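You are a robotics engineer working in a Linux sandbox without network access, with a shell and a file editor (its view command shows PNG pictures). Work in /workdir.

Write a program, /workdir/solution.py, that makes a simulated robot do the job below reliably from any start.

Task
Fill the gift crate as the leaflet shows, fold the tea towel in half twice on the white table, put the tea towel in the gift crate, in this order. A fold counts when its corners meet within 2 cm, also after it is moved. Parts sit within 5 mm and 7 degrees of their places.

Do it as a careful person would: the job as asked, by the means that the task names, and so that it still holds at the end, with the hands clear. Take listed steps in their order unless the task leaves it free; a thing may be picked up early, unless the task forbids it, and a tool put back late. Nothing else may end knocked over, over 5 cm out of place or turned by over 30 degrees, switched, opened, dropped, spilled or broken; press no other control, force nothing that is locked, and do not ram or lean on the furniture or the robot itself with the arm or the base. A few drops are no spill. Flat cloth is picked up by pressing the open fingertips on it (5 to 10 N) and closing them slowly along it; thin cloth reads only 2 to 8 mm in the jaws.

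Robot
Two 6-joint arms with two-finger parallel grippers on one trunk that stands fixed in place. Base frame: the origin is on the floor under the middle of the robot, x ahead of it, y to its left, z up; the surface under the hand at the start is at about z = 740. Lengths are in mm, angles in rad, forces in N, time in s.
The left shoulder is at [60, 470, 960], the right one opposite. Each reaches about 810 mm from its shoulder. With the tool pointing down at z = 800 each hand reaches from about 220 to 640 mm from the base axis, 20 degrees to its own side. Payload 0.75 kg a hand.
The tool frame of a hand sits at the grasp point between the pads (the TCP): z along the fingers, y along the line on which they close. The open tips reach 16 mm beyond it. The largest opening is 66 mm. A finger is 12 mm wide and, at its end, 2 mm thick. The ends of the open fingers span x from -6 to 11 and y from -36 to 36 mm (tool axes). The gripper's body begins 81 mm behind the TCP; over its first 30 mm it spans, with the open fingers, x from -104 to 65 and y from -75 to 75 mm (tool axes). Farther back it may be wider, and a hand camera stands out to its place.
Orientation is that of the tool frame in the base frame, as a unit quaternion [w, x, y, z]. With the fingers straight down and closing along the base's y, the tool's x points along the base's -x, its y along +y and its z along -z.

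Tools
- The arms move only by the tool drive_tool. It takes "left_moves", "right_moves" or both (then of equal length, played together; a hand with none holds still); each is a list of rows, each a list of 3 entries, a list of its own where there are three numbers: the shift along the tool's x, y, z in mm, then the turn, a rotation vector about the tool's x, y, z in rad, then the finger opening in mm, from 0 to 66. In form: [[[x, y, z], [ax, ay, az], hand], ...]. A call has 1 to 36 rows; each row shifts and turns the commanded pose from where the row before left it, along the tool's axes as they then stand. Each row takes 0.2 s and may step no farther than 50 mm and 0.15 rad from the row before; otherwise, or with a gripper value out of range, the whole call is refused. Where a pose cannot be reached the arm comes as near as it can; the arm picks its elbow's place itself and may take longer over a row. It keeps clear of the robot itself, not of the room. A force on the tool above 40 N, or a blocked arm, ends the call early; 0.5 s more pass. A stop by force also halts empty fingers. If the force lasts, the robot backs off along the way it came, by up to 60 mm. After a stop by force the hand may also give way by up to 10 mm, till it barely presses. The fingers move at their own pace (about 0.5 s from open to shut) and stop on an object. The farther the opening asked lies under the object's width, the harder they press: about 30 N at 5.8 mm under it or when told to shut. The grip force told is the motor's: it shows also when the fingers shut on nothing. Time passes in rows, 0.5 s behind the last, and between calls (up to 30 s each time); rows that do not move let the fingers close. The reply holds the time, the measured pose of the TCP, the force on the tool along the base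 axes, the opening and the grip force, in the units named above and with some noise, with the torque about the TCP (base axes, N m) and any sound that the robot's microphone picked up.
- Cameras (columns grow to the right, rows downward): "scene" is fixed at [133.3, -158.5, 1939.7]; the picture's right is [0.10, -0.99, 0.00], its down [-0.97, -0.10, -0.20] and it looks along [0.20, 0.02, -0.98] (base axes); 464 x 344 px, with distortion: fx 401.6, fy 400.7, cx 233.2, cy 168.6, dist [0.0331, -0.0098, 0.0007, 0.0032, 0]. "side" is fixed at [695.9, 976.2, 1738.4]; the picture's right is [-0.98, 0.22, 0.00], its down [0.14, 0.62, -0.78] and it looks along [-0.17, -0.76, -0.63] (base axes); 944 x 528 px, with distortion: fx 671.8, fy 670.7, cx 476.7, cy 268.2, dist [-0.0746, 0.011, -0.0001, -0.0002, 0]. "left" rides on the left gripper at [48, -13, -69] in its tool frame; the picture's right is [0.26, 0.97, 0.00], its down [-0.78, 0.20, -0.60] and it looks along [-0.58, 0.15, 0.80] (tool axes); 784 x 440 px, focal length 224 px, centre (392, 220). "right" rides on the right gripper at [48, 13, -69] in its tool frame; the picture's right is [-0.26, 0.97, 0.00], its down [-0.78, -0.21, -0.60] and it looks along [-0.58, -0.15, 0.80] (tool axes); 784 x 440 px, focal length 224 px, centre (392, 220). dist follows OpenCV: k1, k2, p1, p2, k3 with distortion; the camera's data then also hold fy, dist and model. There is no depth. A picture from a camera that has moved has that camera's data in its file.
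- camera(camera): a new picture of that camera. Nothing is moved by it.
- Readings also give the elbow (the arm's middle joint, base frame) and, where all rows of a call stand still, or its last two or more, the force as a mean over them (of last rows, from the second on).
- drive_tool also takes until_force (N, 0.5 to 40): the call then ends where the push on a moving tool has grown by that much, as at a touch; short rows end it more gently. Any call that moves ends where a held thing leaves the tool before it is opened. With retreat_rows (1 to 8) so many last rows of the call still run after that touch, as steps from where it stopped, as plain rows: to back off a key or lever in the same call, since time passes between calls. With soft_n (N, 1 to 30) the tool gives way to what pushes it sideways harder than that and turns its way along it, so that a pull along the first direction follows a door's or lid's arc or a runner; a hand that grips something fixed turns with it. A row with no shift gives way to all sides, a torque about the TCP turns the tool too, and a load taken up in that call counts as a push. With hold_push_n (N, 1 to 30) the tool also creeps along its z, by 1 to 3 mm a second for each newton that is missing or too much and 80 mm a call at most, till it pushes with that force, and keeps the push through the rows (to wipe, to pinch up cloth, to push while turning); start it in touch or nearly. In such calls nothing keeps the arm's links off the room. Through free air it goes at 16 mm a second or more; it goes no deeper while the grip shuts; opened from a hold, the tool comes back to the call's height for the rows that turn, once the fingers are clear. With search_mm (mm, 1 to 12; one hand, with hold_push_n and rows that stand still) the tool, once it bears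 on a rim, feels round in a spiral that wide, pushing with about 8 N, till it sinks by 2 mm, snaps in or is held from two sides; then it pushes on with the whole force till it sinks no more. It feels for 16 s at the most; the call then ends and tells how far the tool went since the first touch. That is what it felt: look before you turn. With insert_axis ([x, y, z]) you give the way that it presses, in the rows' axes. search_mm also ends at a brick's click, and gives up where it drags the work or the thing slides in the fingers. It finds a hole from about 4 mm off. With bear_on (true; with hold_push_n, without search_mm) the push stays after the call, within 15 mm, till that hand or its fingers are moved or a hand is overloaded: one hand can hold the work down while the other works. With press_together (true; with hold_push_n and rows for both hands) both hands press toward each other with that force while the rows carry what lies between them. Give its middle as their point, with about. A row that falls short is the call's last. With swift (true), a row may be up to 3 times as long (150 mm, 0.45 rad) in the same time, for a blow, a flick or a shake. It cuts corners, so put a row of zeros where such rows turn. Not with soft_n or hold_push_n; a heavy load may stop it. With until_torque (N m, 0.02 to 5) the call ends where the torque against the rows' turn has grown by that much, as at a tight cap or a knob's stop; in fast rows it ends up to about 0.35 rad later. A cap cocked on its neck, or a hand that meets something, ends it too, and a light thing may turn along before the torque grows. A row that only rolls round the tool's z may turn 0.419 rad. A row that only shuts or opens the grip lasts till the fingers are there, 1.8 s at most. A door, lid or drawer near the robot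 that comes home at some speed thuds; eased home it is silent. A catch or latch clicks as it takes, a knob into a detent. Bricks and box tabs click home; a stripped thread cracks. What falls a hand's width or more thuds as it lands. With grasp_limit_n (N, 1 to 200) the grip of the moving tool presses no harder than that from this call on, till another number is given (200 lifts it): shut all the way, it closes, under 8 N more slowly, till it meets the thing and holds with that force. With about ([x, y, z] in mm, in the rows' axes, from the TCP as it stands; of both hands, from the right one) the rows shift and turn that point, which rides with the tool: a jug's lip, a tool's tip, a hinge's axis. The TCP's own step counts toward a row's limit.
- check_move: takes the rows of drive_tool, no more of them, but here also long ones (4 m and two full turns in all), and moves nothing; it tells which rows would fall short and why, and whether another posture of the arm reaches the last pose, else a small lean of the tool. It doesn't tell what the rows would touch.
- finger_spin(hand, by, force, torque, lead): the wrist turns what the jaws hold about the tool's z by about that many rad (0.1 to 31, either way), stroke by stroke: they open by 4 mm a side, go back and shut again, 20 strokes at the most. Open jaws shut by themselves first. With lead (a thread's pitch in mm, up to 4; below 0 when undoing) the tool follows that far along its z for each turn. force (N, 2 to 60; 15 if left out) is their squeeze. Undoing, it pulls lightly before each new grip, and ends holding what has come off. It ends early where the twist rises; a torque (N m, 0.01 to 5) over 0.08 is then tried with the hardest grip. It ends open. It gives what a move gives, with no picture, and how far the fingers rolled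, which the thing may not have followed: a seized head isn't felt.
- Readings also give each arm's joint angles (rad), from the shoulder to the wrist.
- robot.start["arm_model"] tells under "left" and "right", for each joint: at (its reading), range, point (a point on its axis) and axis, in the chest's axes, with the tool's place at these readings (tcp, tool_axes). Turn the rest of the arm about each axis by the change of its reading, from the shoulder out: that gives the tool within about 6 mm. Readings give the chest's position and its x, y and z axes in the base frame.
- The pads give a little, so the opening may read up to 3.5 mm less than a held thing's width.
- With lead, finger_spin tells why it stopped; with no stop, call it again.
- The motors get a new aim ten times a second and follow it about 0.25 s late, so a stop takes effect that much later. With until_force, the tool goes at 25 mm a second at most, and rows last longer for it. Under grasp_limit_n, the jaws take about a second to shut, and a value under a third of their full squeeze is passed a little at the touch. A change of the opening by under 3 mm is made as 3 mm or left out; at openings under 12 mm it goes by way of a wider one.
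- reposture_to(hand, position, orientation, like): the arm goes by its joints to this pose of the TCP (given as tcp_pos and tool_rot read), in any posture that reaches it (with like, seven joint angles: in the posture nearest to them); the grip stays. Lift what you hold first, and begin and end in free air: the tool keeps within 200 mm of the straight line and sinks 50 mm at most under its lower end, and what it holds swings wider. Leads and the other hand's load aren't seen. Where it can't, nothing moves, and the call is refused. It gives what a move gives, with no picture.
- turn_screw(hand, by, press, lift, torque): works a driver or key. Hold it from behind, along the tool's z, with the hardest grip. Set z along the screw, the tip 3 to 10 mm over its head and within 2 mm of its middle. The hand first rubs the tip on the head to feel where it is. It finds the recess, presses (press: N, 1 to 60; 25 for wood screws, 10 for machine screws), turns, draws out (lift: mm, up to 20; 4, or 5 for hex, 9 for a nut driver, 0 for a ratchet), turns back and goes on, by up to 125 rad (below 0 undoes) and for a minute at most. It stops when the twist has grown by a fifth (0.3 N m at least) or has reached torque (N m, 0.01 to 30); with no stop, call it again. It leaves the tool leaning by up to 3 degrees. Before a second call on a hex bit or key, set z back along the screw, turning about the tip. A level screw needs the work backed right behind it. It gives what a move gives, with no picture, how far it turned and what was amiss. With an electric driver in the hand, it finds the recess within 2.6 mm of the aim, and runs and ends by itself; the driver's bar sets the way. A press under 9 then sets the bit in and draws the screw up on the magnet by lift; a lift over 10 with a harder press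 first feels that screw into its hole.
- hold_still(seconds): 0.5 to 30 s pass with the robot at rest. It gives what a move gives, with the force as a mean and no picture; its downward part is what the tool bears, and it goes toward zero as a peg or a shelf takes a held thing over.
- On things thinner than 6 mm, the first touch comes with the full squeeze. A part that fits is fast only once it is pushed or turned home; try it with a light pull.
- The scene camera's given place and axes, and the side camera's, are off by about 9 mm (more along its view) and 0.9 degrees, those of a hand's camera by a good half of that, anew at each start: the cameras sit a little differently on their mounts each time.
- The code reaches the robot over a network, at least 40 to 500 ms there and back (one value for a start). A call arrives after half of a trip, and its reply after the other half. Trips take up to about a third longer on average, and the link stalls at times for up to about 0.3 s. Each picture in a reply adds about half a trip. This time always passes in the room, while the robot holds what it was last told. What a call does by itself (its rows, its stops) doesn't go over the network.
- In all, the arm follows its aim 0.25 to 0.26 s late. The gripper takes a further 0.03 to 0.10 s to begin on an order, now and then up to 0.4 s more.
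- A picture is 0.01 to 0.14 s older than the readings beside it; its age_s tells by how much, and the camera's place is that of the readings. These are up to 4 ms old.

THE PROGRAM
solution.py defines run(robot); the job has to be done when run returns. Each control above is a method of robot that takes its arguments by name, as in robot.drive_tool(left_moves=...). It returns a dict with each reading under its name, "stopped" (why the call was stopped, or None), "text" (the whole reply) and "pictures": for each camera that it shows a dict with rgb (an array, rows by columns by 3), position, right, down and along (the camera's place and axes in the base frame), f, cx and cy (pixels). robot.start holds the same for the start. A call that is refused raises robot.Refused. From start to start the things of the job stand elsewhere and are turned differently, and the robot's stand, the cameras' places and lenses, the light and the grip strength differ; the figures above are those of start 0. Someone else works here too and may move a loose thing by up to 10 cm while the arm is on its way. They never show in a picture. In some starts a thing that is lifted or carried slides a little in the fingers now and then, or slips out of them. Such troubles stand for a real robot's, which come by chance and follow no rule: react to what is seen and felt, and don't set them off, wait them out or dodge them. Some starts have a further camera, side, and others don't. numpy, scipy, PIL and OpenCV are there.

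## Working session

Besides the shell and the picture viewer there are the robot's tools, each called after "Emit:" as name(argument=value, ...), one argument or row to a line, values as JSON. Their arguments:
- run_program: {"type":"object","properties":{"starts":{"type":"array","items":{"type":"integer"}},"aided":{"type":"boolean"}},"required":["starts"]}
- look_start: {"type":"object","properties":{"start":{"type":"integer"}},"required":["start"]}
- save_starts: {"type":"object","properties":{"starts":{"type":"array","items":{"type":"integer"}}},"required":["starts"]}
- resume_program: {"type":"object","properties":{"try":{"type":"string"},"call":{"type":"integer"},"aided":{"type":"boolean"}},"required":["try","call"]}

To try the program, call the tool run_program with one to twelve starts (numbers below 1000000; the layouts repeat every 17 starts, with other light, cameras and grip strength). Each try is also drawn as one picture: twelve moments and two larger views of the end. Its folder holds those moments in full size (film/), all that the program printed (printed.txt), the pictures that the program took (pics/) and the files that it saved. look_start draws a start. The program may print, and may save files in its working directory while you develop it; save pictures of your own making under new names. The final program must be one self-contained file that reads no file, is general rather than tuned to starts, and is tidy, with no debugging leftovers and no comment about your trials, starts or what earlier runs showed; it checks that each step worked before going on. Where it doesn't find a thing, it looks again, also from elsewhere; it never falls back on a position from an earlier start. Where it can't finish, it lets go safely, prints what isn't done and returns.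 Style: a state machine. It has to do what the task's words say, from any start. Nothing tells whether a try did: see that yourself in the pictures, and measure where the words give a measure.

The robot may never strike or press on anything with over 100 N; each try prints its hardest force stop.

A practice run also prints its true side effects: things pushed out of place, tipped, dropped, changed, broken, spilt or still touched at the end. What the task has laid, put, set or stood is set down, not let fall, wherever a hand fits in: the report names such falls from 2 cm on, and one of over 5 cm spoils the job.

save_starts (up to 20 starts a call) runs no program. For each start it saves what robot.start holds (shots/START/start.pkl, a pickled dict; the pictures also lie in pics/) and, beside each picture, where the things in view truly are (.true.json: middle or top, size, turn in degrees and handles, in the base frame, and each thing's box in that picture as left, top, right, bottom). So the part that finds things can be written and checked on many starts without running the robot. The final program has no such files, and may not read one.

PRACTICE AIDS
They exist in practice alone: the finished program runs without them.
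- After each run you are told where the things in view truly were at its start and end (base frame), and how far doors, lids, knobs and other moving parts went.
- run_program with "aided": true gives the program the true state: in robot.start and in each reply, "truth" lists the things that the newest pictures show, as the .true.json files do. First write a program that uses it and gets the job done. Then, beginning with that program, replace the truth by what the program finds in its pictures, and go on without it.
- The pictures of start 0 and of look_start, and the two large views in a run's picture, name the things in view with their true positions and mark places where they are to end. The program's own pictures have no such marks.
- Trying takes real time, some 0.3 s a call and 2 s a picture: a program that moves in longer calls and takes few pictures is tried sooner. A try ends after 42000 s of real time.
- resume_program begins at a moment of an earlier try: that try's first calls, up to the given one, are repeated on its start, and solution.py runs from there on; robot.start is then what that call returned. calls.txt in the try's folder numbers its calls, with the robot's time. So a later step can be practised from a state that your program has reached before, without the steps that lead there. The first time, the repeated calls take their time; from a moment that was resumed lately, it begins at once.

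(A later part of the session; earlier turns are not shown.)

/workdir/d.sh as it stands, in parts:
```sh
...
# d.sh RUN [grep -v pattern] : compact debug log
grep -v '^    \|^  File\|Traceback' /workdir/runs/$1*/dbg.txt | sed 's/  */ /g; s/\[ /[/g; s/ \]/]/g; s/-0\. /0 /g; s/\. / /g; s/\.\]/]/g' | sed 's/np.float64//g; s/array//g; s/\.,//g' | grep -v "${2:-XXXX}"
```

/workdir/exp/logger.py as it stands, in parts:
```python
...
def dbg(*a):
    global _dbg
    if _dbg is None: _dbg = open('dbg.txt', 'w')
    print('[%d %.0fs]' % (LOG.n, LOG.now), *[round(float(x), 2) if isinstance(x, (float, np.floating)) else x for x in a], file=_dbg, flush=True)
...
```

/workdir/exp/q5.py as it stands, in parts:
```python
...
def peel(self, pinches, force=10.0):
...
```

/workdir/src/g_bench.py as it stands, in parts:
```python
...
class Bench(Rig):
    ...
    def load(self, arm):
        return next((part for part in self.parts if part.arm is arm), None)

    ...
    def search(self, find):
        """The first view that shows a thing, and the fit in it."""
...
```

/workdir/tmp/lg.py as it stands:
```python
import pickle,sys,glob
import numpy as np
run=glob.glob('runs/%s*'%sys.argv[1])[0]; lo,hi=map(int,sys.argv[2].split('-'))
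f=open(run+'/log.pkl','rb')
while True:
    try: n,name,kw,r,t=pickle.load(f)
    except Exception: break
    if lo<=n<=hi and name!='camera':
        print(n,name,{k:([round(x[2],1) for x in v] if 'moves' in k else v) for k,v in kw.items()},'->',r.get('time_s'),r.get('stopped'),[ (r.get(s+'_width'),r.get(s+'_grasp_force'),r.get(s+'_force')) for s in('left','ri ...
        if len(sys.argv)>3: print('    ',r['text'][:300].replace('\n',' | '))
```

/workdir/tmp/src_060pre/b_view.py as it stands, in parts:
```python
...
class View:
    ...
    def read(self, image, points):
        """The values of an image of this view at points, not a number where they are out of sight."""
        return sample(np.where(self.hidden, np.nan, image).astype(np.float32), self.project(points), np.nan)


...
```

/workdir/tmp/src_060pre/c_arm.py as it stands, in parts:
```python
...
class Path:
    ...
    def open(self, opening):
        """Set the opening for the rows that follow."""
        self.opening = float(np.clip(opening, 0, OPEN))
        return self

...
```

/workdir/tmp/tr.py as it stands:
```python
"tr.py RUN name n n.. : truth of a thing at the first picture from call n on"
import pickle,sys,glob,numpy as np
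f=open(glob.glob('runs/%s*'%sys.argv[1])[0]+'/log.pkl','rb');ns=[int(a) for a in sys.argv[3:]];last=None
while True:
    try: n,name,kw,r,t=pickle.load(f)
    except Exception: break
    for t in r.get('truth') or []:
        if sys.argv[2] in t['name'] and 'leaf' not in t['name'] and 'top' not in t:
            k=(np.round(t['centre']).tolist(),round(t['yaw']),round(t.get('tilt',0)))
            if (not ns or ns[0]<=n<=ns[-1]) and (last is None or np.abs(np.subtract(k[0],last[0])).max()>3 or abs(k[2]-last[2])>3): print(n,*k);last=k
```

```bash
cd /workdir && grep -hE "FLAT|CLAMPED| clamp |SPINE|SET \[" runs/060_start{187,191,194,196,197,201,202,220}/dbg.txt | sed 's/\[[0-9.]*,[ 0-9.]*\] //; s/np.float64//g; s/^\[[0-9]* [0-9]*s\] *//' | cut -c1-150
```

```text
FLAT (295, 0, 1) (292, 1, 2) (0, -8, 3) (2, 0, 1) left (-3, 1, 1) right (-2, -8, 2)
CLAMPED (292, 4, 1) (289, 5, 2) (4, -1, 24) (9, 8, 28) left (-3, 1, 1) right (-4, -9, -4)
clamp 157 24.0 -15.44 old [ 25.66 -16.11] true ((19.0), (-36.0), (4.0)) ((23.0), (-25.0), (2.0))
SPINE 135.51 (292, 3, 1) (289, 4, 2) (4, -5, 28) (8, 4, 32) left (-3, 1, 1) right (-4, -9, -4)
SET [-1.43  8.05  0.  ] (0, 6, 2) (-3, 7, 4) (-5, -1, 29) (-3, 2, 40) L2 (-3, 1, 2) L3 (-5, -7, 27) L4 (-3, -4, 38) max 38
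SET [-4.34  8.78  0.  ] (-3, 6, 2) (-5, 7, 4) (-6, -2, 29) (-4, 0, 41) L2 (-2, 1, 2) L3 (-2, -8, 27) L4 (0, -6, 39) max 39
FLAT (300, 0, 2) (306, -5, 1) (11, 2, 4) (3, -1, 1) left (7, -5, -1) right (7, 3, 3)
CLAMPED (293, 3, 2) (298, -2, 2) (13, 4, 35) (7, 4, 24) left (6, -5, 0) right (6, 0, 11)
clamp 253 28.0 -30.0 old [ 28.02 -30.  ] true ((20.0), (-29.0), (5.0)) ((14.0), (-36.0), (-4.0))
SPINE 133.14 (293, -1, 2) (299, -6, 2) (13, 1, 38) (7, 1, 27) left (7, -5, 0) right (6, 0, 11)
SET [3.07 1.53 0.  ] (-2, -3, 2) (5, -8, 2) (-14, -4, 32) (2, -15, 33) L2 (7, -4, 0) L3 (-12, -1, 30) L4 (4, -12, 31) max 35
FLAT (300, -9, 1) (299, -2, 2) (5, -3, 3) (7, -10, 1) left (-1, 7, 1) right (-2, 7, 2)
CLAMPED (293, -4, 1) (292, 3, 2) (7, 10, 31) (18, 2, 11) left (-1, 7, 1) right (-11, 7, 20)
clamp 243 27.0 -27.0 old [ 26.24 -29.36] true ((7.0), (-20.0), (17.0)) ((17.0), (-38.0), (5.0))
SPINE 125.24 (290, -14, 1) (290, -7, 2) (8, 7, 34) (19, -3, 14) left (0, 7, 1) right (-11, 9, 20)
SET [-1.23 12.5   0.  ] (9, 1, 1) (8, 8, 2) (0, -4, 32) (-12, -30, 35) L2 (-2, 7, 1) L3 (-7, -7, 31) L4 (-14, -35, 34) max 54
SET [-2.62 10.83  0.  ] (7, 1, 1) (6, 7, 2) (2, -6, 36) (-10, -31, 36) L2 (-2, 6, 1) L3 (-3, -7, 35) L4 (-8, -35, 35) max 53
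FLAT (295, 1, 1) (291, -8, 3) (2, -12, 3) (1, 0, 2) left (-4, -8, 2) right (0, -12, 1)
CLAMPED (292, 3, 1) (284, -4, 3) (-3, -10, 16) (3, 2, 24) left (-8, -7, 2) right (-7, -12, -8)
clamp 327 28.74 -28.0 old [ 23.15 -30.45] true ((23.0), (-29.0), (4.0)) ((30.0), (-15.0), (3.0))
SPINE 124.46 (291, -1, 2) (283, -7, 3) (-2, -13, 18) (4, -2, 26) left (-8, -6, 1) right (-6, -11, -8)
SET [1.41 1.7  0.  ] (2, -4, 1) (-6, -10, 3) (-1, -15, 21) (-5, -15, 37) L2 (-7, -7, 2) L3 (-2, -12, 20) L4 (-6, -12, 36) max 38
FLAT (298, -3, 1) (294, -2, 2) (4, 0, 3) (3, 0, 1) left (-4, 1, 1) right (1, 0, 2)
CLAMPED (292, 1, 1) (288, 2, 2) (13, 9, 34) (5, 8, 24) left (-4, 1, 1) right (8, 1, 10)
clamp 192 27.0 -33.0 old [ 23.66 -35.45] true ((22.0), (-33.0), (8.0)) ((14.0), (-39.0), (0.0))
SPINE 136.23 (292, -3, 1) (288, -2, 2) (13, 6, 36) (4, 3, 28) left (-4, 1, 1) right (9, 3, 8)
SET [0.12 0.86 0.  ] (3, 1, 1) (-1, 3, 2) (-9, -5, 32) (4, -11, 28) L2 (-4, 1, 1) L3 (-11, -8, 31) L4 (3, -12, 27) max 33
FLAT (298, -3, 1) (300, -2, 6) (9, -4, 5) (7, -2, 1) left (2, 1, 5) right (2, -2, 4)
CLAMPED (290, 2, 1) (291, 3, 5) (3, -2, 26) (0, -7, 17) left (1, 1, 4) right (3, 5, 9)
clamp 342 31.0 -28.0 old [ 36.45 -21.3 ] true ((28.0), (-17.0), (8.0)) ((24.0), (-27.0), (3.0))
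SPINE 136.73 (289, -4, 1) (291, -3, 5) (5, -3, 27) (2, -8, 17) left (2, 1, 4) right (3, 5, 10)
SET [-2.33  8.53  0.  ] (3, 6, 1) (5, 7, 5) (3, -11, 33) (11, -26, 35) L2 (2, 1, 4) L3 (2, -17, 32) L4 (11, -31, 34) max 47
SET [-5.32  7.11  0.  ] (0, 6, 1) (2, 6, 6) (1, -10, 33) (10, -25, 35) L2 (2, 0, 5) L3 (3, -16, 32) L4 (13, -30, 34) max 47
FLAT (300, -3, 1) (301, -25, 3) (12, 1, 2) (8, -1, 1) left (2, -22, 2) right (4, 3, 1)
CLAMPED (297, -1, 1) (297, -23, 3) (35, 10, 36) (22, 12, 35) left (1, -22, 2) right (13, -1, 1)
clamp 214 24.87 -22.87 old [ 18. -24.] true ((4.0), (-43.0), (4.0)) ((-10.0), (-41.0), (1.0))
SPINE 125.16 (298, -8, 1) (297, -29, 4) (37, 7, 40) (24, 9, 38) left (0, -21, 3) right (13, -1, 2)
SET [9.46 2.48 0.  ] (16, -1, 1) (16, -21, 4) (-33, 1, 43) (-9, 0, 43) L2 (1, -20, 3) L3 (-49, -2, 42) L4 (-25, -1, 42) max 65
SET [5.05 3.14 0.  ] (12, -1, 1) (13, -18, 4) (-33, 0, 43) (-9, 0, 43) L2 (3, -17, 3) L3 (-45, -3, 42) L4 (-21, -1, 42) max 63
FLAT (291, -1, 3) (293, -2, 5) (-4, -5, 3) (-3, -5, 1) left (2, -1, 2) right (-1, 0, 2)
CLAMPED (297, -2, 3) (298, -2, 5) (13, 8, 38) (17, 9, 37) left (1, 0, 2) right (-4, -1, 1)
clamp none 44
FLAT (289, 0, 3) (290, 0, 5) (-2, -7, 6) (2, -4, 6) left (1, 0, 2) right (-4, -3, 0)
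CLAMPED (283, 4, 3) (281, 6, 4) (-3, -8, 31) (3, -9, 27) left (-2, 2, 1) right (-6, 1, 4)
clamp 363 30.0 -26.0 old [ 21.48 -27.94] true ((23.0), (-24.0), (0.0)) ((29.0), (-26.0), (-2.0))
SPINE 139.81 (283, 1, 4) (282, 2, 5) (-2, -11, 34) (3, -12, 31) left (-1, 1, 1) right (-5, 1, 3)
SET [-1.67  2.3   0.  ] (-2, 0, 5) (-3, 2, 5) (-4, -13, 36) (-3, -19, 33) L2 (-1, 2, 0) L3 (-2, -13, 31) L4 (-1, -19, 28) max 35
```

```bash
cd /workdir && grep -A40 "== SECOND_FOLD" runs/060_start187/dbg.txt | grep -vE "wedged" | sed 's/np.float64//g' | cut -c1-170 | head -26; python tmp/lg.py 060_start187 494-506 | cut -c1-200; ls runs/060_start187/im | awk -F_ '$1>=466 && $1<=520' | tr '\n' ' '
```

```text
[484 731s] == SECOND_FOLD
[486 736s] RAISED [2.2, 4.2] (215, 26, 1) (212, 27, 2) (-24, 5, 134) (-25, 15, 132) left (-3, 1, 1) right (2, -10, 2)
[487 736s]   corner None True [497.  27.] -132 3 true [-3.  6.  1.]
[487 736s]   corner None True [ 508. -173.] 138 6 true [-14. 206.   1.]
[487 736s] F2 dist [231, 221]
[489 744s]   corner left False [497.  35.] -132 2 true [-3. -1.  1.]
[490 744s]   corner right True [ 507. -173.] 137 2 true [-13. 207.   1.]
[491 744s] HOVER [2.2, 4.2] (0, 5, 1) (-3, 6, 2) (-19, 1, 46) (-17, 5, 55) L2 (-3, 1, 1) L3 (-19, -5, 45) L4 (-17, -1, 54) max 56
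[492 747s]    off [ 1.2 -4.2  5.3 -0.9 -0.7 -0.3] [-0.8  3.3  3.3  0.5  0.   0.1]
[494 748s]   corner left True [496.  35.] -128 2 true [-2. -0.  2.]
[495 748s]   corner right True [ 509. -169.] 141 2 true [-20. 197.  29.]
[496 748s] SET [-1.43  8.05  0.  ] [2.2, 4.2] (0, 6, 2) (-3, 7, 4) (-5, -1, 29) (-3, 2, 40) L2 (-3, 1, 2) L3 (-5, -7, 27) L4 (-3, -4, 38) max 38
[497 751s]    off [-2.2 -3.6  3.4 -0.4 -0.3 -0.8] [-1.7 -0.2 -0.8  0.   0.1  0.4]
[499 752s]   corner left True [491.  44.] -124 1 true [-2. -1.  2.]
[500 752s]   corner right True [ 509. -162.] 141 2 true [-22. 197.  29.]
[501 752s] SET [-4.34  8.78  0.  ] [2.4, 4.2] (-3, 6, 2) (-5, 7, 4) (-6, -2, 29) (-4, 0, 41) L2 (-2, 1, 2) L3 (-2, -8, 27) L4 (0, -6, 39) max 39
[504 763s]   patted 0.0 [490.  39. 779.] [490.  48. 742.] [487.  48. 744.] [488.  37. 768.] L2 (-3, 0, 2) L3 (-2, -11, 26) L4 (0, -9, 37) max 38
[506 767s] LEFT OFF [14.4, 0.0] (-4, 51, 1) (-6, 52, 3) (-5, 54, 8) (-8, 60, 16) L2 (-2, 1, 2) L3 (-1, 3, 7) L4 (-4, 9, 15) max 17
[508 770s] FOLDED [149. 223.] [481.  97. 756.] [485.  88. 741.] [483.  89. 743.] [484.  91. 748.] L2 (-2, 1, 2) L3 (-1, 3, 7) L4 (-4, 9, 15) max 17
[510 774s]   portrait F2 left 270 [491.  44. 740.] [-0.64 -0.77  0.  ]
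[512 776s]   portrait F2 left 230 [491.  44. 740.] [-0.64 -0.77  0.  ]
[514 778s]   portrait F2 left 165 [491.  44. 740.] [-0.64 -0.77  0.  ]
[515 781s] == TAKE_FOLDED
[517 783s]   follow [-2.  -0.9  0.8 -0.3  0.4 -1. ]
[519 786s]   brink [ 432. -139.  740.] -31.73
[519 786s]   aim ('right', array([428., -91., 744.]), 22, 7)
497 drive_tool {'left_moves': [0.0, 0.0], 'right_moves': [0.0, 0.0]} -> 750.7 None [(2.2, 33.1, [5.6, -4.7, -2.2]), (4.2, 32.9, [-4.0, -3.2, 2.3])]
498 drive_tool {'left_moves': [0.0], 'right_moves': [0.0]} -> 751.8 None [(2.4, 32.0, [0.4, -1.7, 5.5]), (4.2, 33.3, [-4.7, -2.5, 1.9])]
502 drive_tool {'right_moves': [0.0, 30.0, 30.0, 30.0, 30.0, 30.0, 30.0, 30.0, 30.0]} -> 755.5 None [(2.2, 33.1, [-0.7, -2.0, 6.0]), (30.2, 0.0, [-0.2, -0.1, -2.9])]
503 drive_tool {'right_moves': [0.0, 0.0, 0.0, 0.0, 0.0, 0.0, 0.0, 0.0, 0.0, 0.0, 0.0, 0.0, 0.0, 0.0, 0.0, 0.0, 0.0, 0.0, 0.0, 0.0, 0.0, 0.0, 0.0, 0.0, 0.0, 0.0, 0.0, 0.0, 0.0, 0.0, 0.0, 0.0, 0.0]} ->
505 drive_tool {'left_moves': [14.0, 14.0, 14.0, 14.0, 14.0, 14.0, 14.0, 14.0, 14.0, 14.0, 14.0, 14.0]} -> 766.6 None [(14.4, 0.0, [4.7, -2.5, -3.2]), (0.0, 24.2, [0.2, 1.2, -3.1])]
466_scene.png 470_left.png 472_left.png 474_right.png 476_right.png 483_right.png 484_scene.png 486_left.png 487_scene.png 489_left.png 490_right.png 491_scene.png 494_left.png 495_right.png 496_scene.png 499_left.png 500_right.png 501_scene.png 504_right.png 506_left.png 508_scene.png 510_left.png 512_left.png 514_left.png 517_scene.png 519_right.png 
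```

```bash
cd /workdir && cat tmp/pick.py | head -14; python - <<'E'
import cv2,numpy as np
L=[('187',n) for n in ('470_left','472_left','474_right','499_left','504_right','506_left')]+[('202',n) for n in ()]
ims=[cv2.imread('runs/060_start%s/im/%s.png'%x) for x in L]
cv2.imwrite('tmp/a.png',np.vstack([np.hstack(ims[i:i+2]) for i in range(0,len(ims),2)]))
E
```

```text
"pick.py RUNPREFIX ncols scale n n n ... -> tmp/a.png"
import cv2,numpy as np,glob,sys
run=glob.glob('runs/%s*'%sys.argv[1])[0];nc=int(sys.argv[2]);k=float(sys.argv[3]);a=[]
for n in sys.argv[4:]:
    if '_' in n: run=glob.glob('runs/%s*'%n)[0];continue
    lo,hi=(list(map(int,n.split('-')))*2)[:2] if '-' not in n else map(int,n.split('-'))
    for i in range(lo,hi+1):
        for fn in glob.glob(run+'/im/%03d_*.png'%i):
            x=cv2.imread(fn);s=min(784*k/x.shape[1],440*k/x.shape[0]);x=cv2.resize(x,None,fx=s,fy=s,interpolation=cv2.INTER_AREA)
            t=np.zeros((int(440*k)+1,int(784*k)+1,3),np.uint8);t[:x.shape[0],:x.shape[1]]=x
            cv2.putText(t,run.split('start')[-1]+':'+fn.split('/')[-1][:-4],(3,14),0,.5,(0,255,255),1);a.append(t)
while len(a)%nc:a.append(a[0]*0)
cv2.imwrite('tmp/a.png',np.vstack([np.hstack(a[i:i+nc]) for i in range(0,len(a),nc)]))
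```

View /workdir/tmp/a.png

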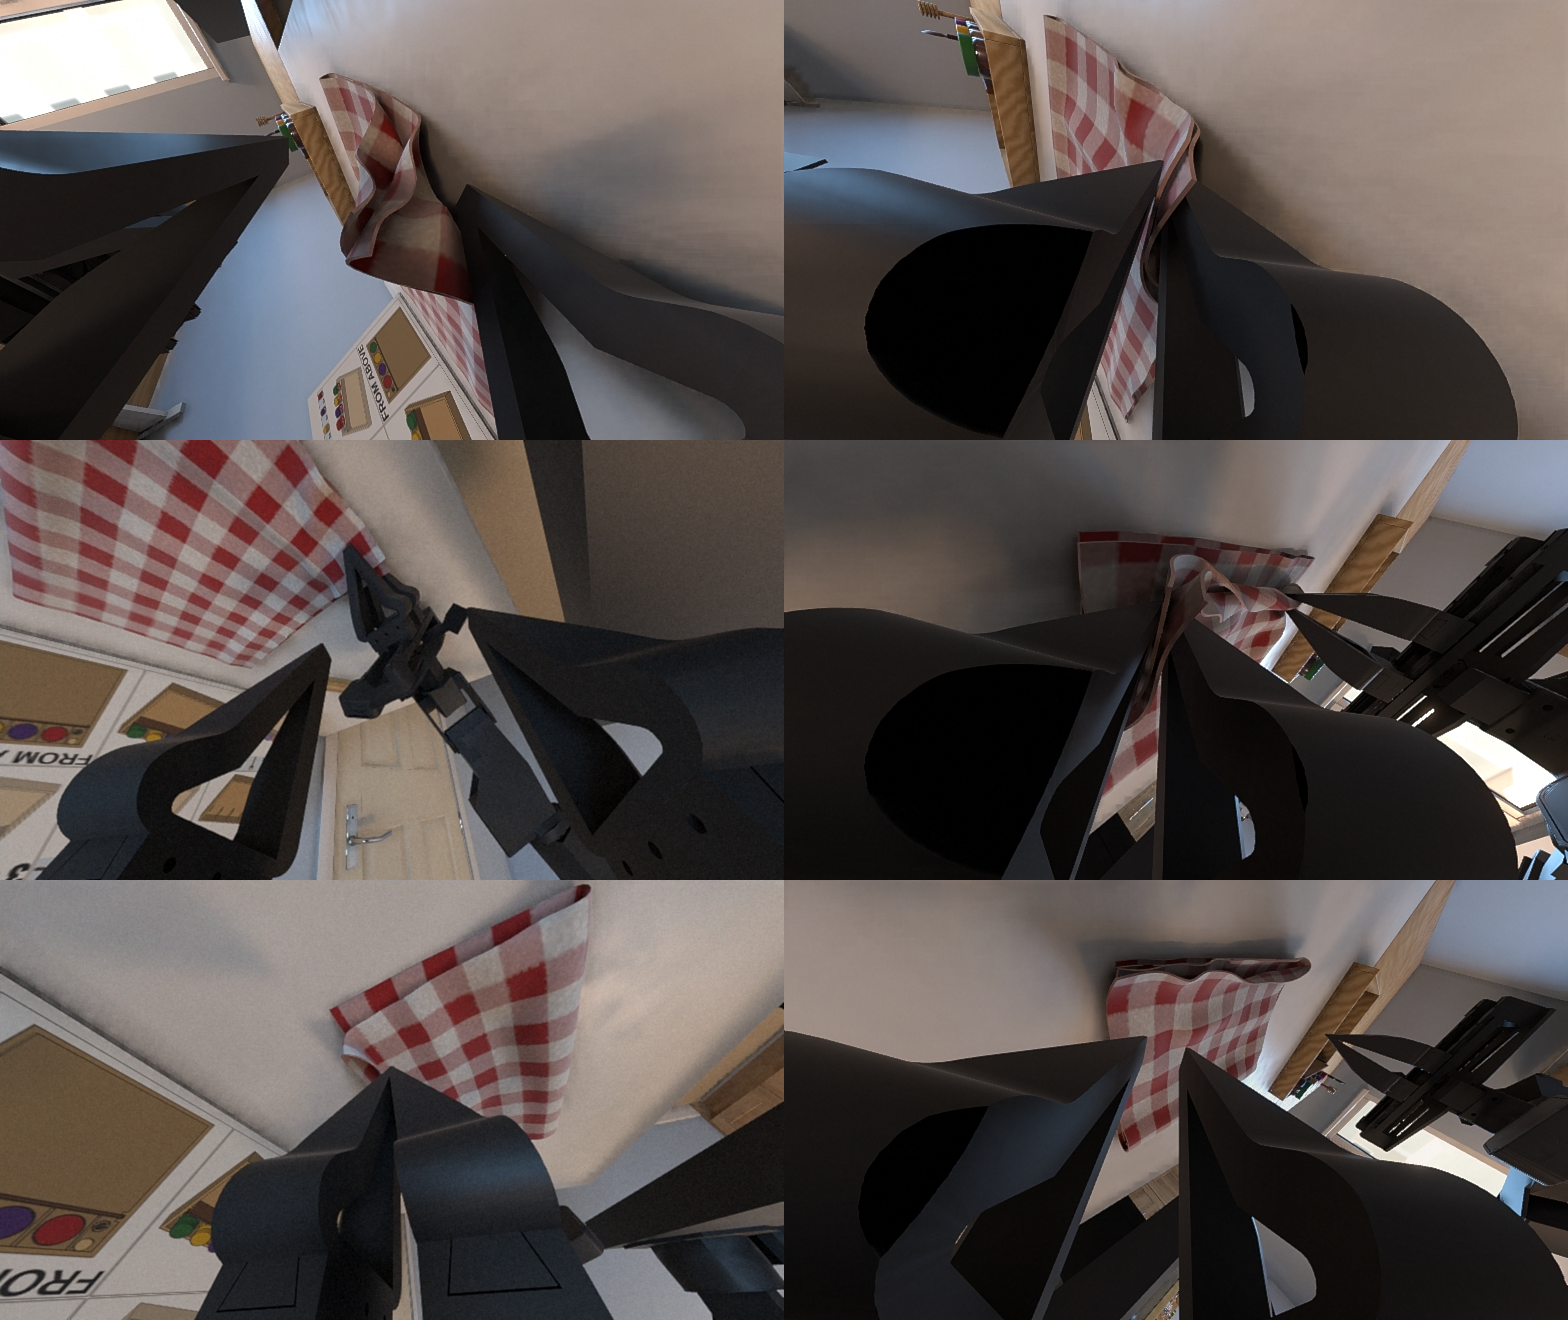

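```bash
cd /workdir && cat > tmp/f1a.py <<'E'
import re,sys,glob,numpy as np
for d in sorted(sum([glob.glob('runs/%s*'%a) for a in sys.argv[1:]],[])):
    L=open(d+'/dbg.txt').read().replace('np.float64','').split('\n')
    for i in [k for k,l in enumerate(L) if 'F1 order' in l]:
        j=max(k for k in range(i) if '== TAKE_END' in L[k])
        pre=[l for l in L[j:i]]
        cs=[re.search(r'corner (\w+) (\w+) (\[.*?\]) (-?\d+) (\d+) true (\[.*?\])',l) for l in pre[:12]]
        cs=['%s b%s %s'%(m[1][0],m[5],re.sub(r'[\s.]+',' ',m[6])) for m in cs if m]
        w=[re.search(r'lifted (\[.*?\])',l)[1] for l in pre if 'lifted' in l]
        post=L[i:i+30]
        un=[l.split('unpinched')[1] for l in post if 'F1 unpinched' in l]; fo=[l[l.index('left'):] for l in post if 'FOLDED' in l]
        c2=[re.search(r'corner (\w+) (\w+) (\[.*?\]) (-?\d+) (\d+) true (\[.*?\])',l) for l in post[:10]]
        c2=['%s%s b%s %s'%(m[1][0],m[2][0],m[5],re.sub(r'[\s.]+',' ',m[6])) for m in c2 if m]
        print(d[-3:],'take',*cs,*w,'| lay',*c2,'|',*[re.sub(r'left|right| ','',x) for x in un+fo])
E
python tmp/f1a.py 060
```

```text
187 take l b2 [-3 1 1 ] r b8 [-1 -0 1 ] [2.1, 1.4] | lay lF b7 [2 6 1 ] rT b3 [-3 4 1 ] | (1,-3,2)(9,-2,2) (-1,-2,2)(8,-4,2)
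189 take l b1 [1 5 1 ] r b8 [6 1 3 ] [2.2, 1.9] | lay lT b1 [ 6 6 11 ] rT b1 [2 4 1 ] | (-9,-1,3)(-7,1,4) (-11,-1,3)(-7,0,4)
191 take l b2 [1 2 1 ] r b9 [ 5 -2 1 ] [2.0, 2.4] | lay lT b1 [2 0 3 ] rF b3 [4 1 1 ] | (6,7,-1)(-3,6,2) (4,7,0)(-4,6,3)
193 take l b3 [3 0 1 ] r b8 [ 7 -0 1 ] [2.3, 2.1] | lay lF b1 [1 4 6 ] rT b3 [ 6 -1 7 ] | (19,3,-6)(-6,5,0) (21,4,-5)(-6,5,0)
194 take l b1 [4 0 1 ] r b8 [ 8 -1 1 ] [2.3, 2.3] | lay lF b6 [8 1 1 ] rT b2 [6 2 1 ] | (-2,-1,1)(-6,1,2) (-7,-1,1)(-7,-1,2)
196 take l b2 [-2 2 1 ] r b8 [1 0 1 ] [2.7, 1.9] | lay lT b3 [-2 -2 1 ] rT b0 [-1 2 1 ] | (16,-1,2)(19,-3,2) (11,-3,2)(13,-1,2)
197 take l b3 [0 4 1 ] r b8 [3 0 1 ] [2.2, 2.2] | lay lT b2 [-2 2 2 ] rF b0 [-1 1 1 ] | (9,-5,1)(2,3,2) (-4,-5,1)(0,1,2)
199 take l b4 [ 4 -2 1 ] r b8 [ 5 -4 1 ] [2.0, 2.0] | lay lT b2 [ 2 -3 2 ] rT b0 [ 1 -2 3 ] | (-3,4,1)(16,2,2) (-10,4,2)(-15,13,-1)
200 take l b2 [-0 3 1 ] r b9 [ 4 -1 1 ] [2.0, 2.0] | lay lT b2 [-0 2 2 ] rF b3 [1 3 1 ] | (0,-3,2)(7,-1,2) (-2,-3,1)(6,-2,2)
201 take l b1 [2 1 1 ] r b7 [ 5 -1 1 ] [2.1, 2.0] | lay lF b2 [ 2 -1 1 ] rF b3 [ 3 -1 1 ] | (-2,4,2)(4,4,3) (-2,2,2)(1,1,4)
202 take l b7 [5 4 1 ] r b2 [1 2 1 ] [2.1, 2.1] | lay lF b1 [3 2 2 ] rT b4 [4 4 1 ] | (37,0,2)(-1,4,3) (23,1,2)(-3,4,1)
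220 take l b1 [-5 0 1 ] r b8 [-3 -1 1 ] [1.8, 2.2] | lay lF b4 [ 2 -1 8 ] rT b2 [-5 1 1 ] | (3,1,0)(-1,-1,2) (0,1,2)(-1,-2,2)
```

```bash
cd /workdir && for s in 193 202 196 199; do grep -E "portrait F1" runs/060_start$s/dbg.txt | cut -c1-50 | tr '\n' ' '; echo; done
```

```text
[476 600s]   portrait F1 left 270 [324. 150. 740.] [478 603s]   portrait F1 left 230 [324. 150. 740.] [480 605s]   portrait F1 left 165 [324. 150. 740.] [483 611s]   portrait F1 right 230 [ 335. -138.  7 [485 614s]   portrait F1 right 165 [ 335. -138.  7 
[505 846s]   portrait F1 left 270 [263. 130. 740.] [507 850s]   portrait F1 left 230 [263. 130. 740.] [509 852s]   portrait F1 left 165 [263. 130. 740.] [512 859s]   portrait F1 right 230 [ 280. -160.  7 [514 861s]   portrait F1 right 165 [ 280. -160.  7 
[435 628s]   portrait F1 left 270 [278. 168. 740.] [437 631s]   portrait F1 left 230 [278. 168. 740.] [439 632s]   portrait F1 left 165 [278. 168. 740.] [442 639s]   portrait F1 right 230 [ 261. -123.  7 [444 641s]   portrait F1 right 165 [ 261. -123.  7 
[399 658s]   portrait F1 left 270 [276. 160. 740.] [401 661s]   portrait F1 left 230 [276. 160. 740.] [403 663s]   portrait F1 left 165 [276. 160. 740.] [406 670s]   portrait F1 right 230 [ 261. -134.  7 [408 672s]   portrait F1 right 165 [ 261. -134.  7 
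```

```bash
cd /workdir && python tmp/pick.py 060_start193 3 0.66 463-470 478 060_start202 493-500 507 && ls runs/060_start193/im | awk -F_ '$1>=455 && $1<=480' | tr '\n' ' '
```

```text
457_scene.png 460_left.png 461_right.png 465_left.png 466_right.png 468_left.png 469_right.png 471_left.png 472_right.png 474_scene.png 476_left.png 478_left.png 480_left.png 
```

View /workdir/tmp/a.png

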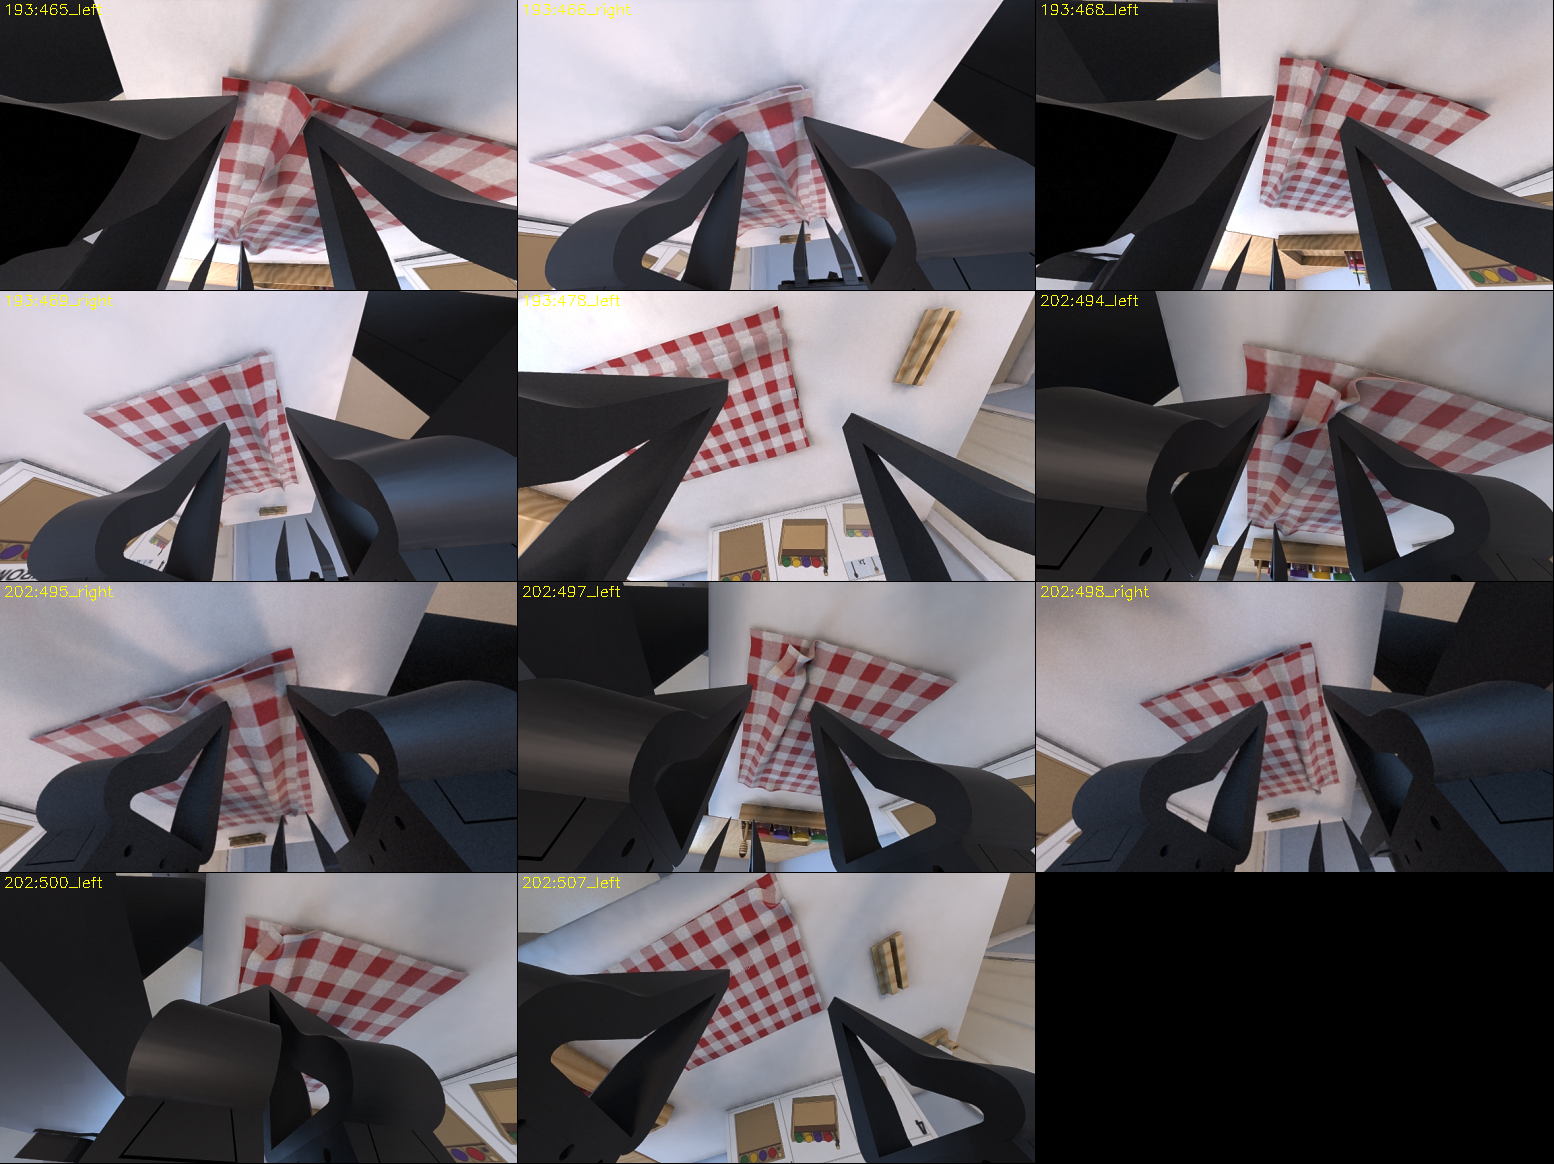

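```bash
cd /workdir && python - <<'E'
import cv2,numpy as np,glob,re
T=[]
for s in (193,202,196,199,187,220):
    d='runs/060_start%d'%s
    L=open(d+'/dbg.txt').read().split('\n')
    i=[k for k,l in enumerate(L) if 'F1 order' in l][-1]
    n=[int(re.match(r'\[(\d+)',l)[1]) for l in L[i:] if ' corner left' in l][0]
    j=max(k for k in range(i) if '== TAKE_END' in L[k])
    m=[int(re.match(r'\[(\d+)',l)[1]) for l in L[j:] if ' lifted' in l][0]
    row=[]
    for k,side in ((m,'left'),(n,'left'),(n+5,'left'),(n+1,'right')):
        fn=[f for q in (k,k-1,k+1,k-2) for f in glob.glob(d+'/im/%03d_%s.png'%(q,side))][0]
        x=cv2.imread(fn)[60:300,230:560].copy(); cv2.putText(x,'%d %s'%(s,fn[-13:-4]),(3,14),0,.5,(0,255,255),1); row.append(x)
    T.append(np.hstack(row))
cv2.imwrite('tmp/a.png',np.vstack(T))
E
```

```text
(no output)
```

View /workdir/tmp/a.png

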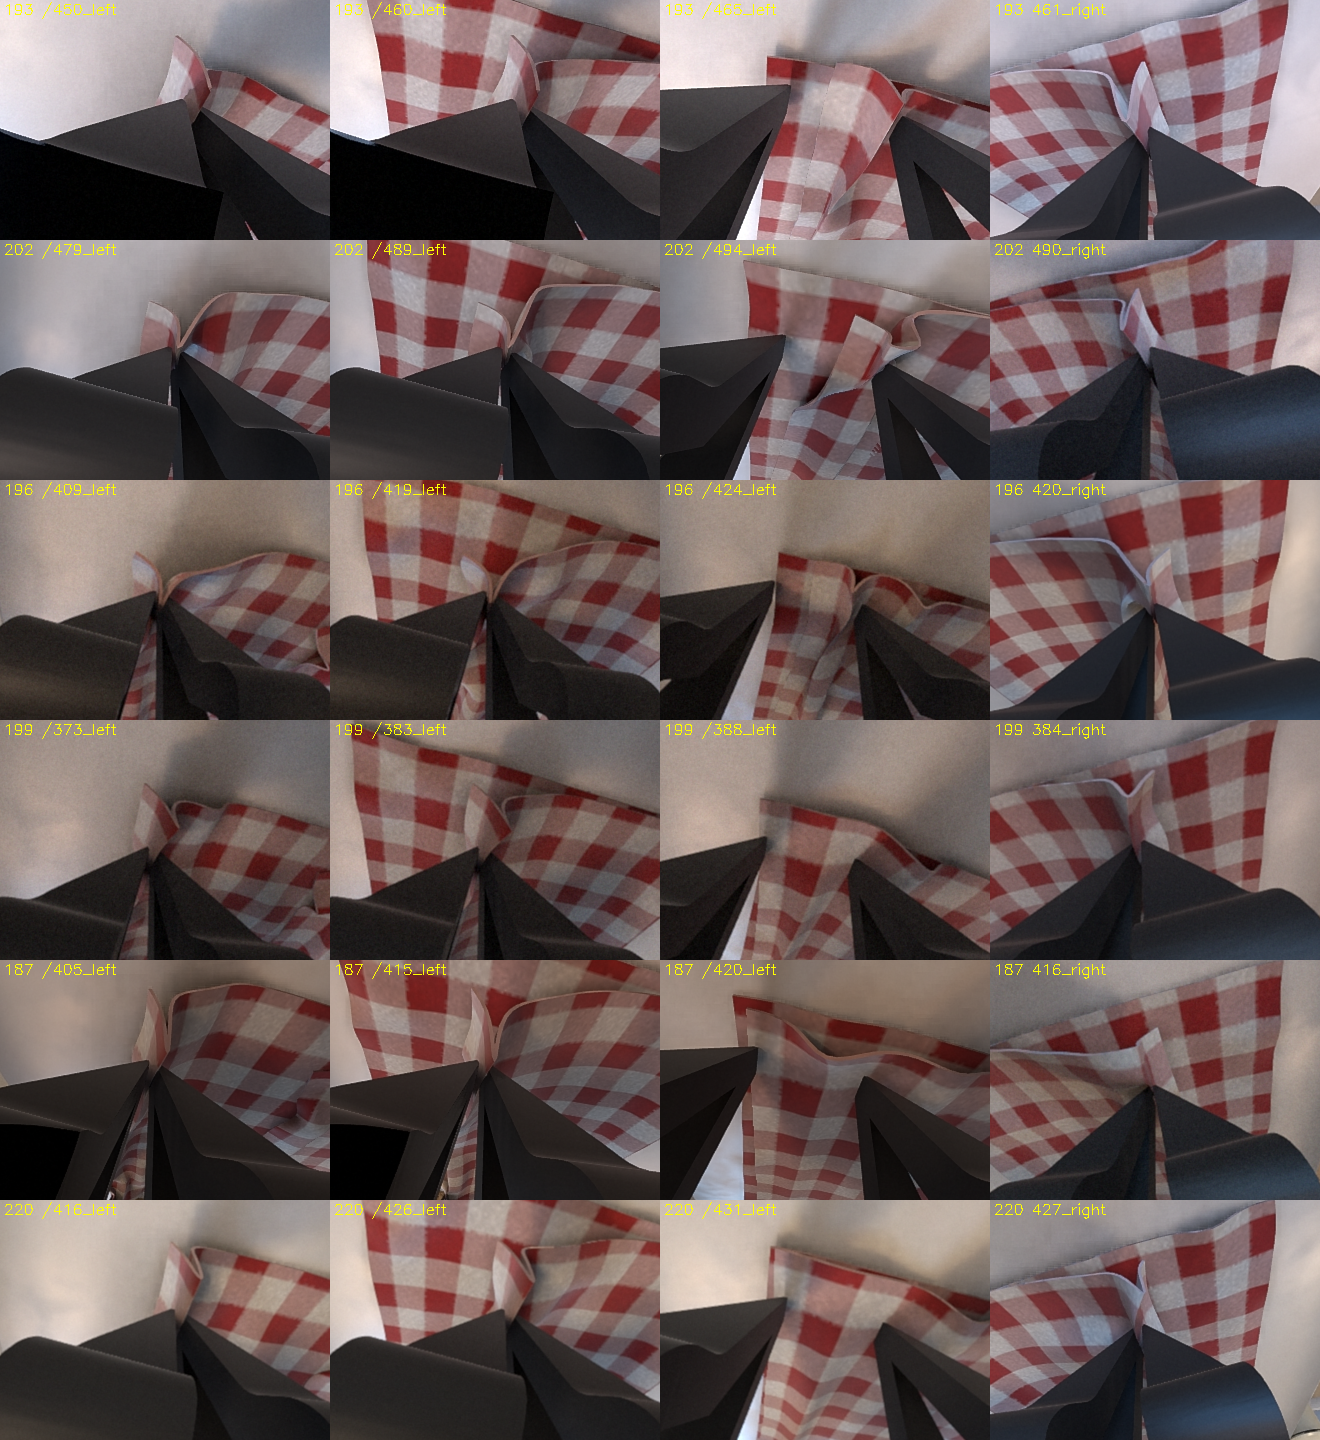

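```bash
cd /workdir
grep -h STOP runs/060_start{189,200}/dbg.txt | cut -c1-420 | head -4; python - <<'E'
import sys; sys.path.insert(0,'.')
import pickle
for s,n in ((189,446),(200,643)):
    f=open('runs/060_start%d/log.pkl'%s,'rb')
    while True:
        try: k,name,kw,r,t=pickle.load(f)
        except Exception: break
        if n-3<=k<=n+1 and 'left_tcp_pos' in r: print(s,k,name,list(kw),r['left_tcp_pos'],r['left_joint angles'],r['right_tcp_pos'],r['right_joint angles'])
E
python tmp/tr.py 060_start191 'syrup dipper' 150 531 2>/dev/null | awk '{k=$0; sub(/^[^ ]+ /,"",k); if(k!=p) print; p=k}' | tail -12 | cut -c1-150; grep "==" runs/060_start191/dbg.txt | tail -22 | tr '\n' ' ' | cut -c1-900
```

```text
[348 433s] STOP stopped in row 2 (right hand): the held thing left the tool; the commanded pose is now the measured one
[447 580s] STOP right hand out of reach, approached as far as the arm can: row 4 (row 4: joint 2 at its end (1 is at the shoulder); short by 6.0 mm and 0.0 rad)
[487 739s] STOP stopped in row 2 (left hand): the held thing left the tool; the commanded pose is now the measured one
[524 811s] STOP stopped in row 2 (left hand): the held thing left the tool; the commanded pose is now the measured one
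189 443 drive_tool ['left_moves', 'right_moves'] [471.4, 149.2, 761.9] [0.469, 0.714, 0.0, 1.754, 1.29, 0.55, 2.712] [503.1, 5.1, 771.0] [0.745, 1.152, 0.0, 0.661, 0.284, 1.042, -0.852]
189 447 drive_tool ['right_moves'] [470.9, 149.5, 761.8] [0.469, 0.714, 0.0, 1.756, 1.29, 0.55, 2.71] [513.7, 5.0, 767.6] [0.733, 1.232, 0.0, 0.508, 0.276, 1.122, -0.843]
200 643 drive_tool ['right_moves'] [455.2, 160.2, 758.7] [0.377, 0.771, 0.0, 1.798, 1.499, 0.794, 2.244] [501.0, 20.9, 771.2] [0.792, 1.22, 0.0, 0.511, 0.171, 1.103, -0.757]
200 644 reposture_to ['hand', 'position', 'orientation', 'like'] [455.3, 160.2, 758.7] [0.377, 0.771, 0.0, 1.798, 1.499, 0.796, 2.244] [499.6, 19.5, 765.5] [0.792, 1.227, 0.0, 0.513, 0.171, 1.103, -0.757]
267 [311.0, -382.0, 829.0] 19 1
272 [311.0, -383.0, 822.0] 19 4
275 [312.0, -385.0, 827.0] 18 5
277 [316.0, -384.0, 822.0] 18 5
279 [309.0, -381.0, 827.0] 17 7
281 [308.0, -385.0, 822.0] 16 9
282 [305.0, -385.0, 815.0] 15 10
283 [306.0, -388.0, 797.0] 10 8
301 [306.0, -450.0, 794.0] 5 7
302 [305.0, -489.0, 794.0] 5 7
526 [307.0, -425.0, 783.0] 70 72
527 [266.0, -419.0, 788.0] 144 180
[237 333s] == PICK [248 348s] == CARRY [248 348s] == HAND_OVER [262 369s] == PLACE [284 398s] == CHECK_PART [291 407s] == NEXT_PART [291 407s] == MAKE_ROOM [305 437s] == LIFT_TOWEL [317 462s] == TAKE_DIAGONAL [336 490s] == TAKE_EDGE [356 533s] == SPREAD [363 550s] == TAKE_END [378 572s] == SPREAD [383 585s] == FIRST_FOLD [412 634s] == TURN_TOWEL [421 655s] == PEEL_CORNERS [438 683s] == CLAMP_CORNERS [457 712s] == SECOND_FOLD [483 759s] == TAKE_FOLDED [495 779s] == STOW [516 807s] == INSPECT [518 808s] == RETURN_CRATE 
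```

```bash
cd /workdir && awk '/^\[262 /,/^\[291 /' runs/060_start191/dbg.txt | sed 's/np.float64//g; s/  */ /g' | cut -c1-190 | grep -vE " off |crate " ; for d in runs/060_* runs/054_* runs/051_*; do awk '/ place (spoon|dipper)/{p=$4; printf " %s:", p} /== CHECK_PART/{p=""} p && / sink /{k=$4" "$5; if(k!=l) printf "%s", ($4==0?"0":"h"); l=k} / place /{l=""}' $d/dbg.txt; printf " |"; done | sed 's/spoon/s/g; s/dipper/d/g'
```

```text
[262 369s] == PLACE
[262 369s] place dipper 0.95
[262 369s] route right [160, 7, 9, 9]
[266 375s] load left dipper 17.6 17 0.95 [ 0.4 -0.1 -0.4 0.1 -0.1 -0.1] err [ 0.5 -0.5 0.4 -0. 0.2 1. ] [-0.3 -0.6 0.4]
[266 375s] load right dipper 17.6 37 0.69 [-0.7 0.2 1. -0.5 1.5 0.2] err [ 0.7 0. -0.4 -0. 1.6 1. ] [ 0.2 -0.8 -0.4]
[269 377s] load left dipper 17.6 15 0.7 [ 0.1 0.2 2. -0.3 1.1 0.1] err [ 0.3 0.2 -1.8 -0. 1.4 1. ] [ 0.4 -0.5 -1.8]
[269 377s] load right dipper 17.6 36 0.61 [-2.3 -0.1 0.6 -0. 1.9 0. ] err [ 1.2 -0.2 -1.7 -0. 3.3 1. ] [-0.2 -1.3 -1.7]
[272 381s] sink 0 0 [-0.1 -0.3 26.2 -0.5 -0.1 -0.1] [-0.8 0. 4.6]
[273 383s] sink 0 0 [ 2.9 0.6 24.8 0.1 -0.8 0.3] [-0.7 -0.5 13.8]
[274 384s] sink 0 0 [ 3.1 0.4 23.6 0.1 -0.9 0.2] [-1.4 0. 13.9]
[277 388s] sink 2.7 0 [ 3.8 0.5 22.1 0. -0.5 0.2] [-0.5 -0.4 13.3]
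[278 389s] sink 2.7 0 [ 4. 0.8 20.6 -0. -0.6 0.4] [-0.6 -0.2 13.8]
[281 394s] sink 2.7 180 [ 1. -1.8 7.9 -0.2 -0.5 0.2] [-0.6 -0.3 8.1]
[282 395s] sink 2.7 180 [-1.2 -1.2 -3.4 -0.3 0.7 0.1] [ 0. -0.7 3.1]
[284 398s] == CHECK_PART
[287 403s] verify dipper left 27 0.56 [-0.5 7.6 -7.1 1.1 0.6 0.3] true [ -7.8 6.7 -0.5 -87. 7. ]
[287 403s] verify dipper right 22 0.59 [-3.5 4.9 -3.7 2.9 0.9 0.5] true [ -7.8 6.7 -0.5 -87. 7. ]
 s:0 d:0 | s:0 d:0 | s:0 d:0hh | s:0hh d:0hhhhhhhh | s:0 d:0 | s:0 d:0 | s:0hh d:0 | s:0hh d:0 | s:0 d:0 | s:0hh d:0 | s:0 d:0 | s:0hh d:0 | s:0 d:0hh | s:0 d:0 | s:0hhhhhhhh d:0 | s:0 d:0 | s:0 d:0hhhh | s:0 d:0 | s:0 d:0 | s:0 d:0 | s:0 d:0 | s:0 d:0 | s:0hh d:0hhhhhhhh d:0 | s:0h d:0 | s:0 d:0hh | s:0 d:0hh | s:0 d:0 | s:0 d:0 | s:0 d:0 | s:0 d:0 | s:0hh d:0 | s:0 d:0 | | s:0 d:0h | s:0hh d:0 | s:0 d:0 |
```

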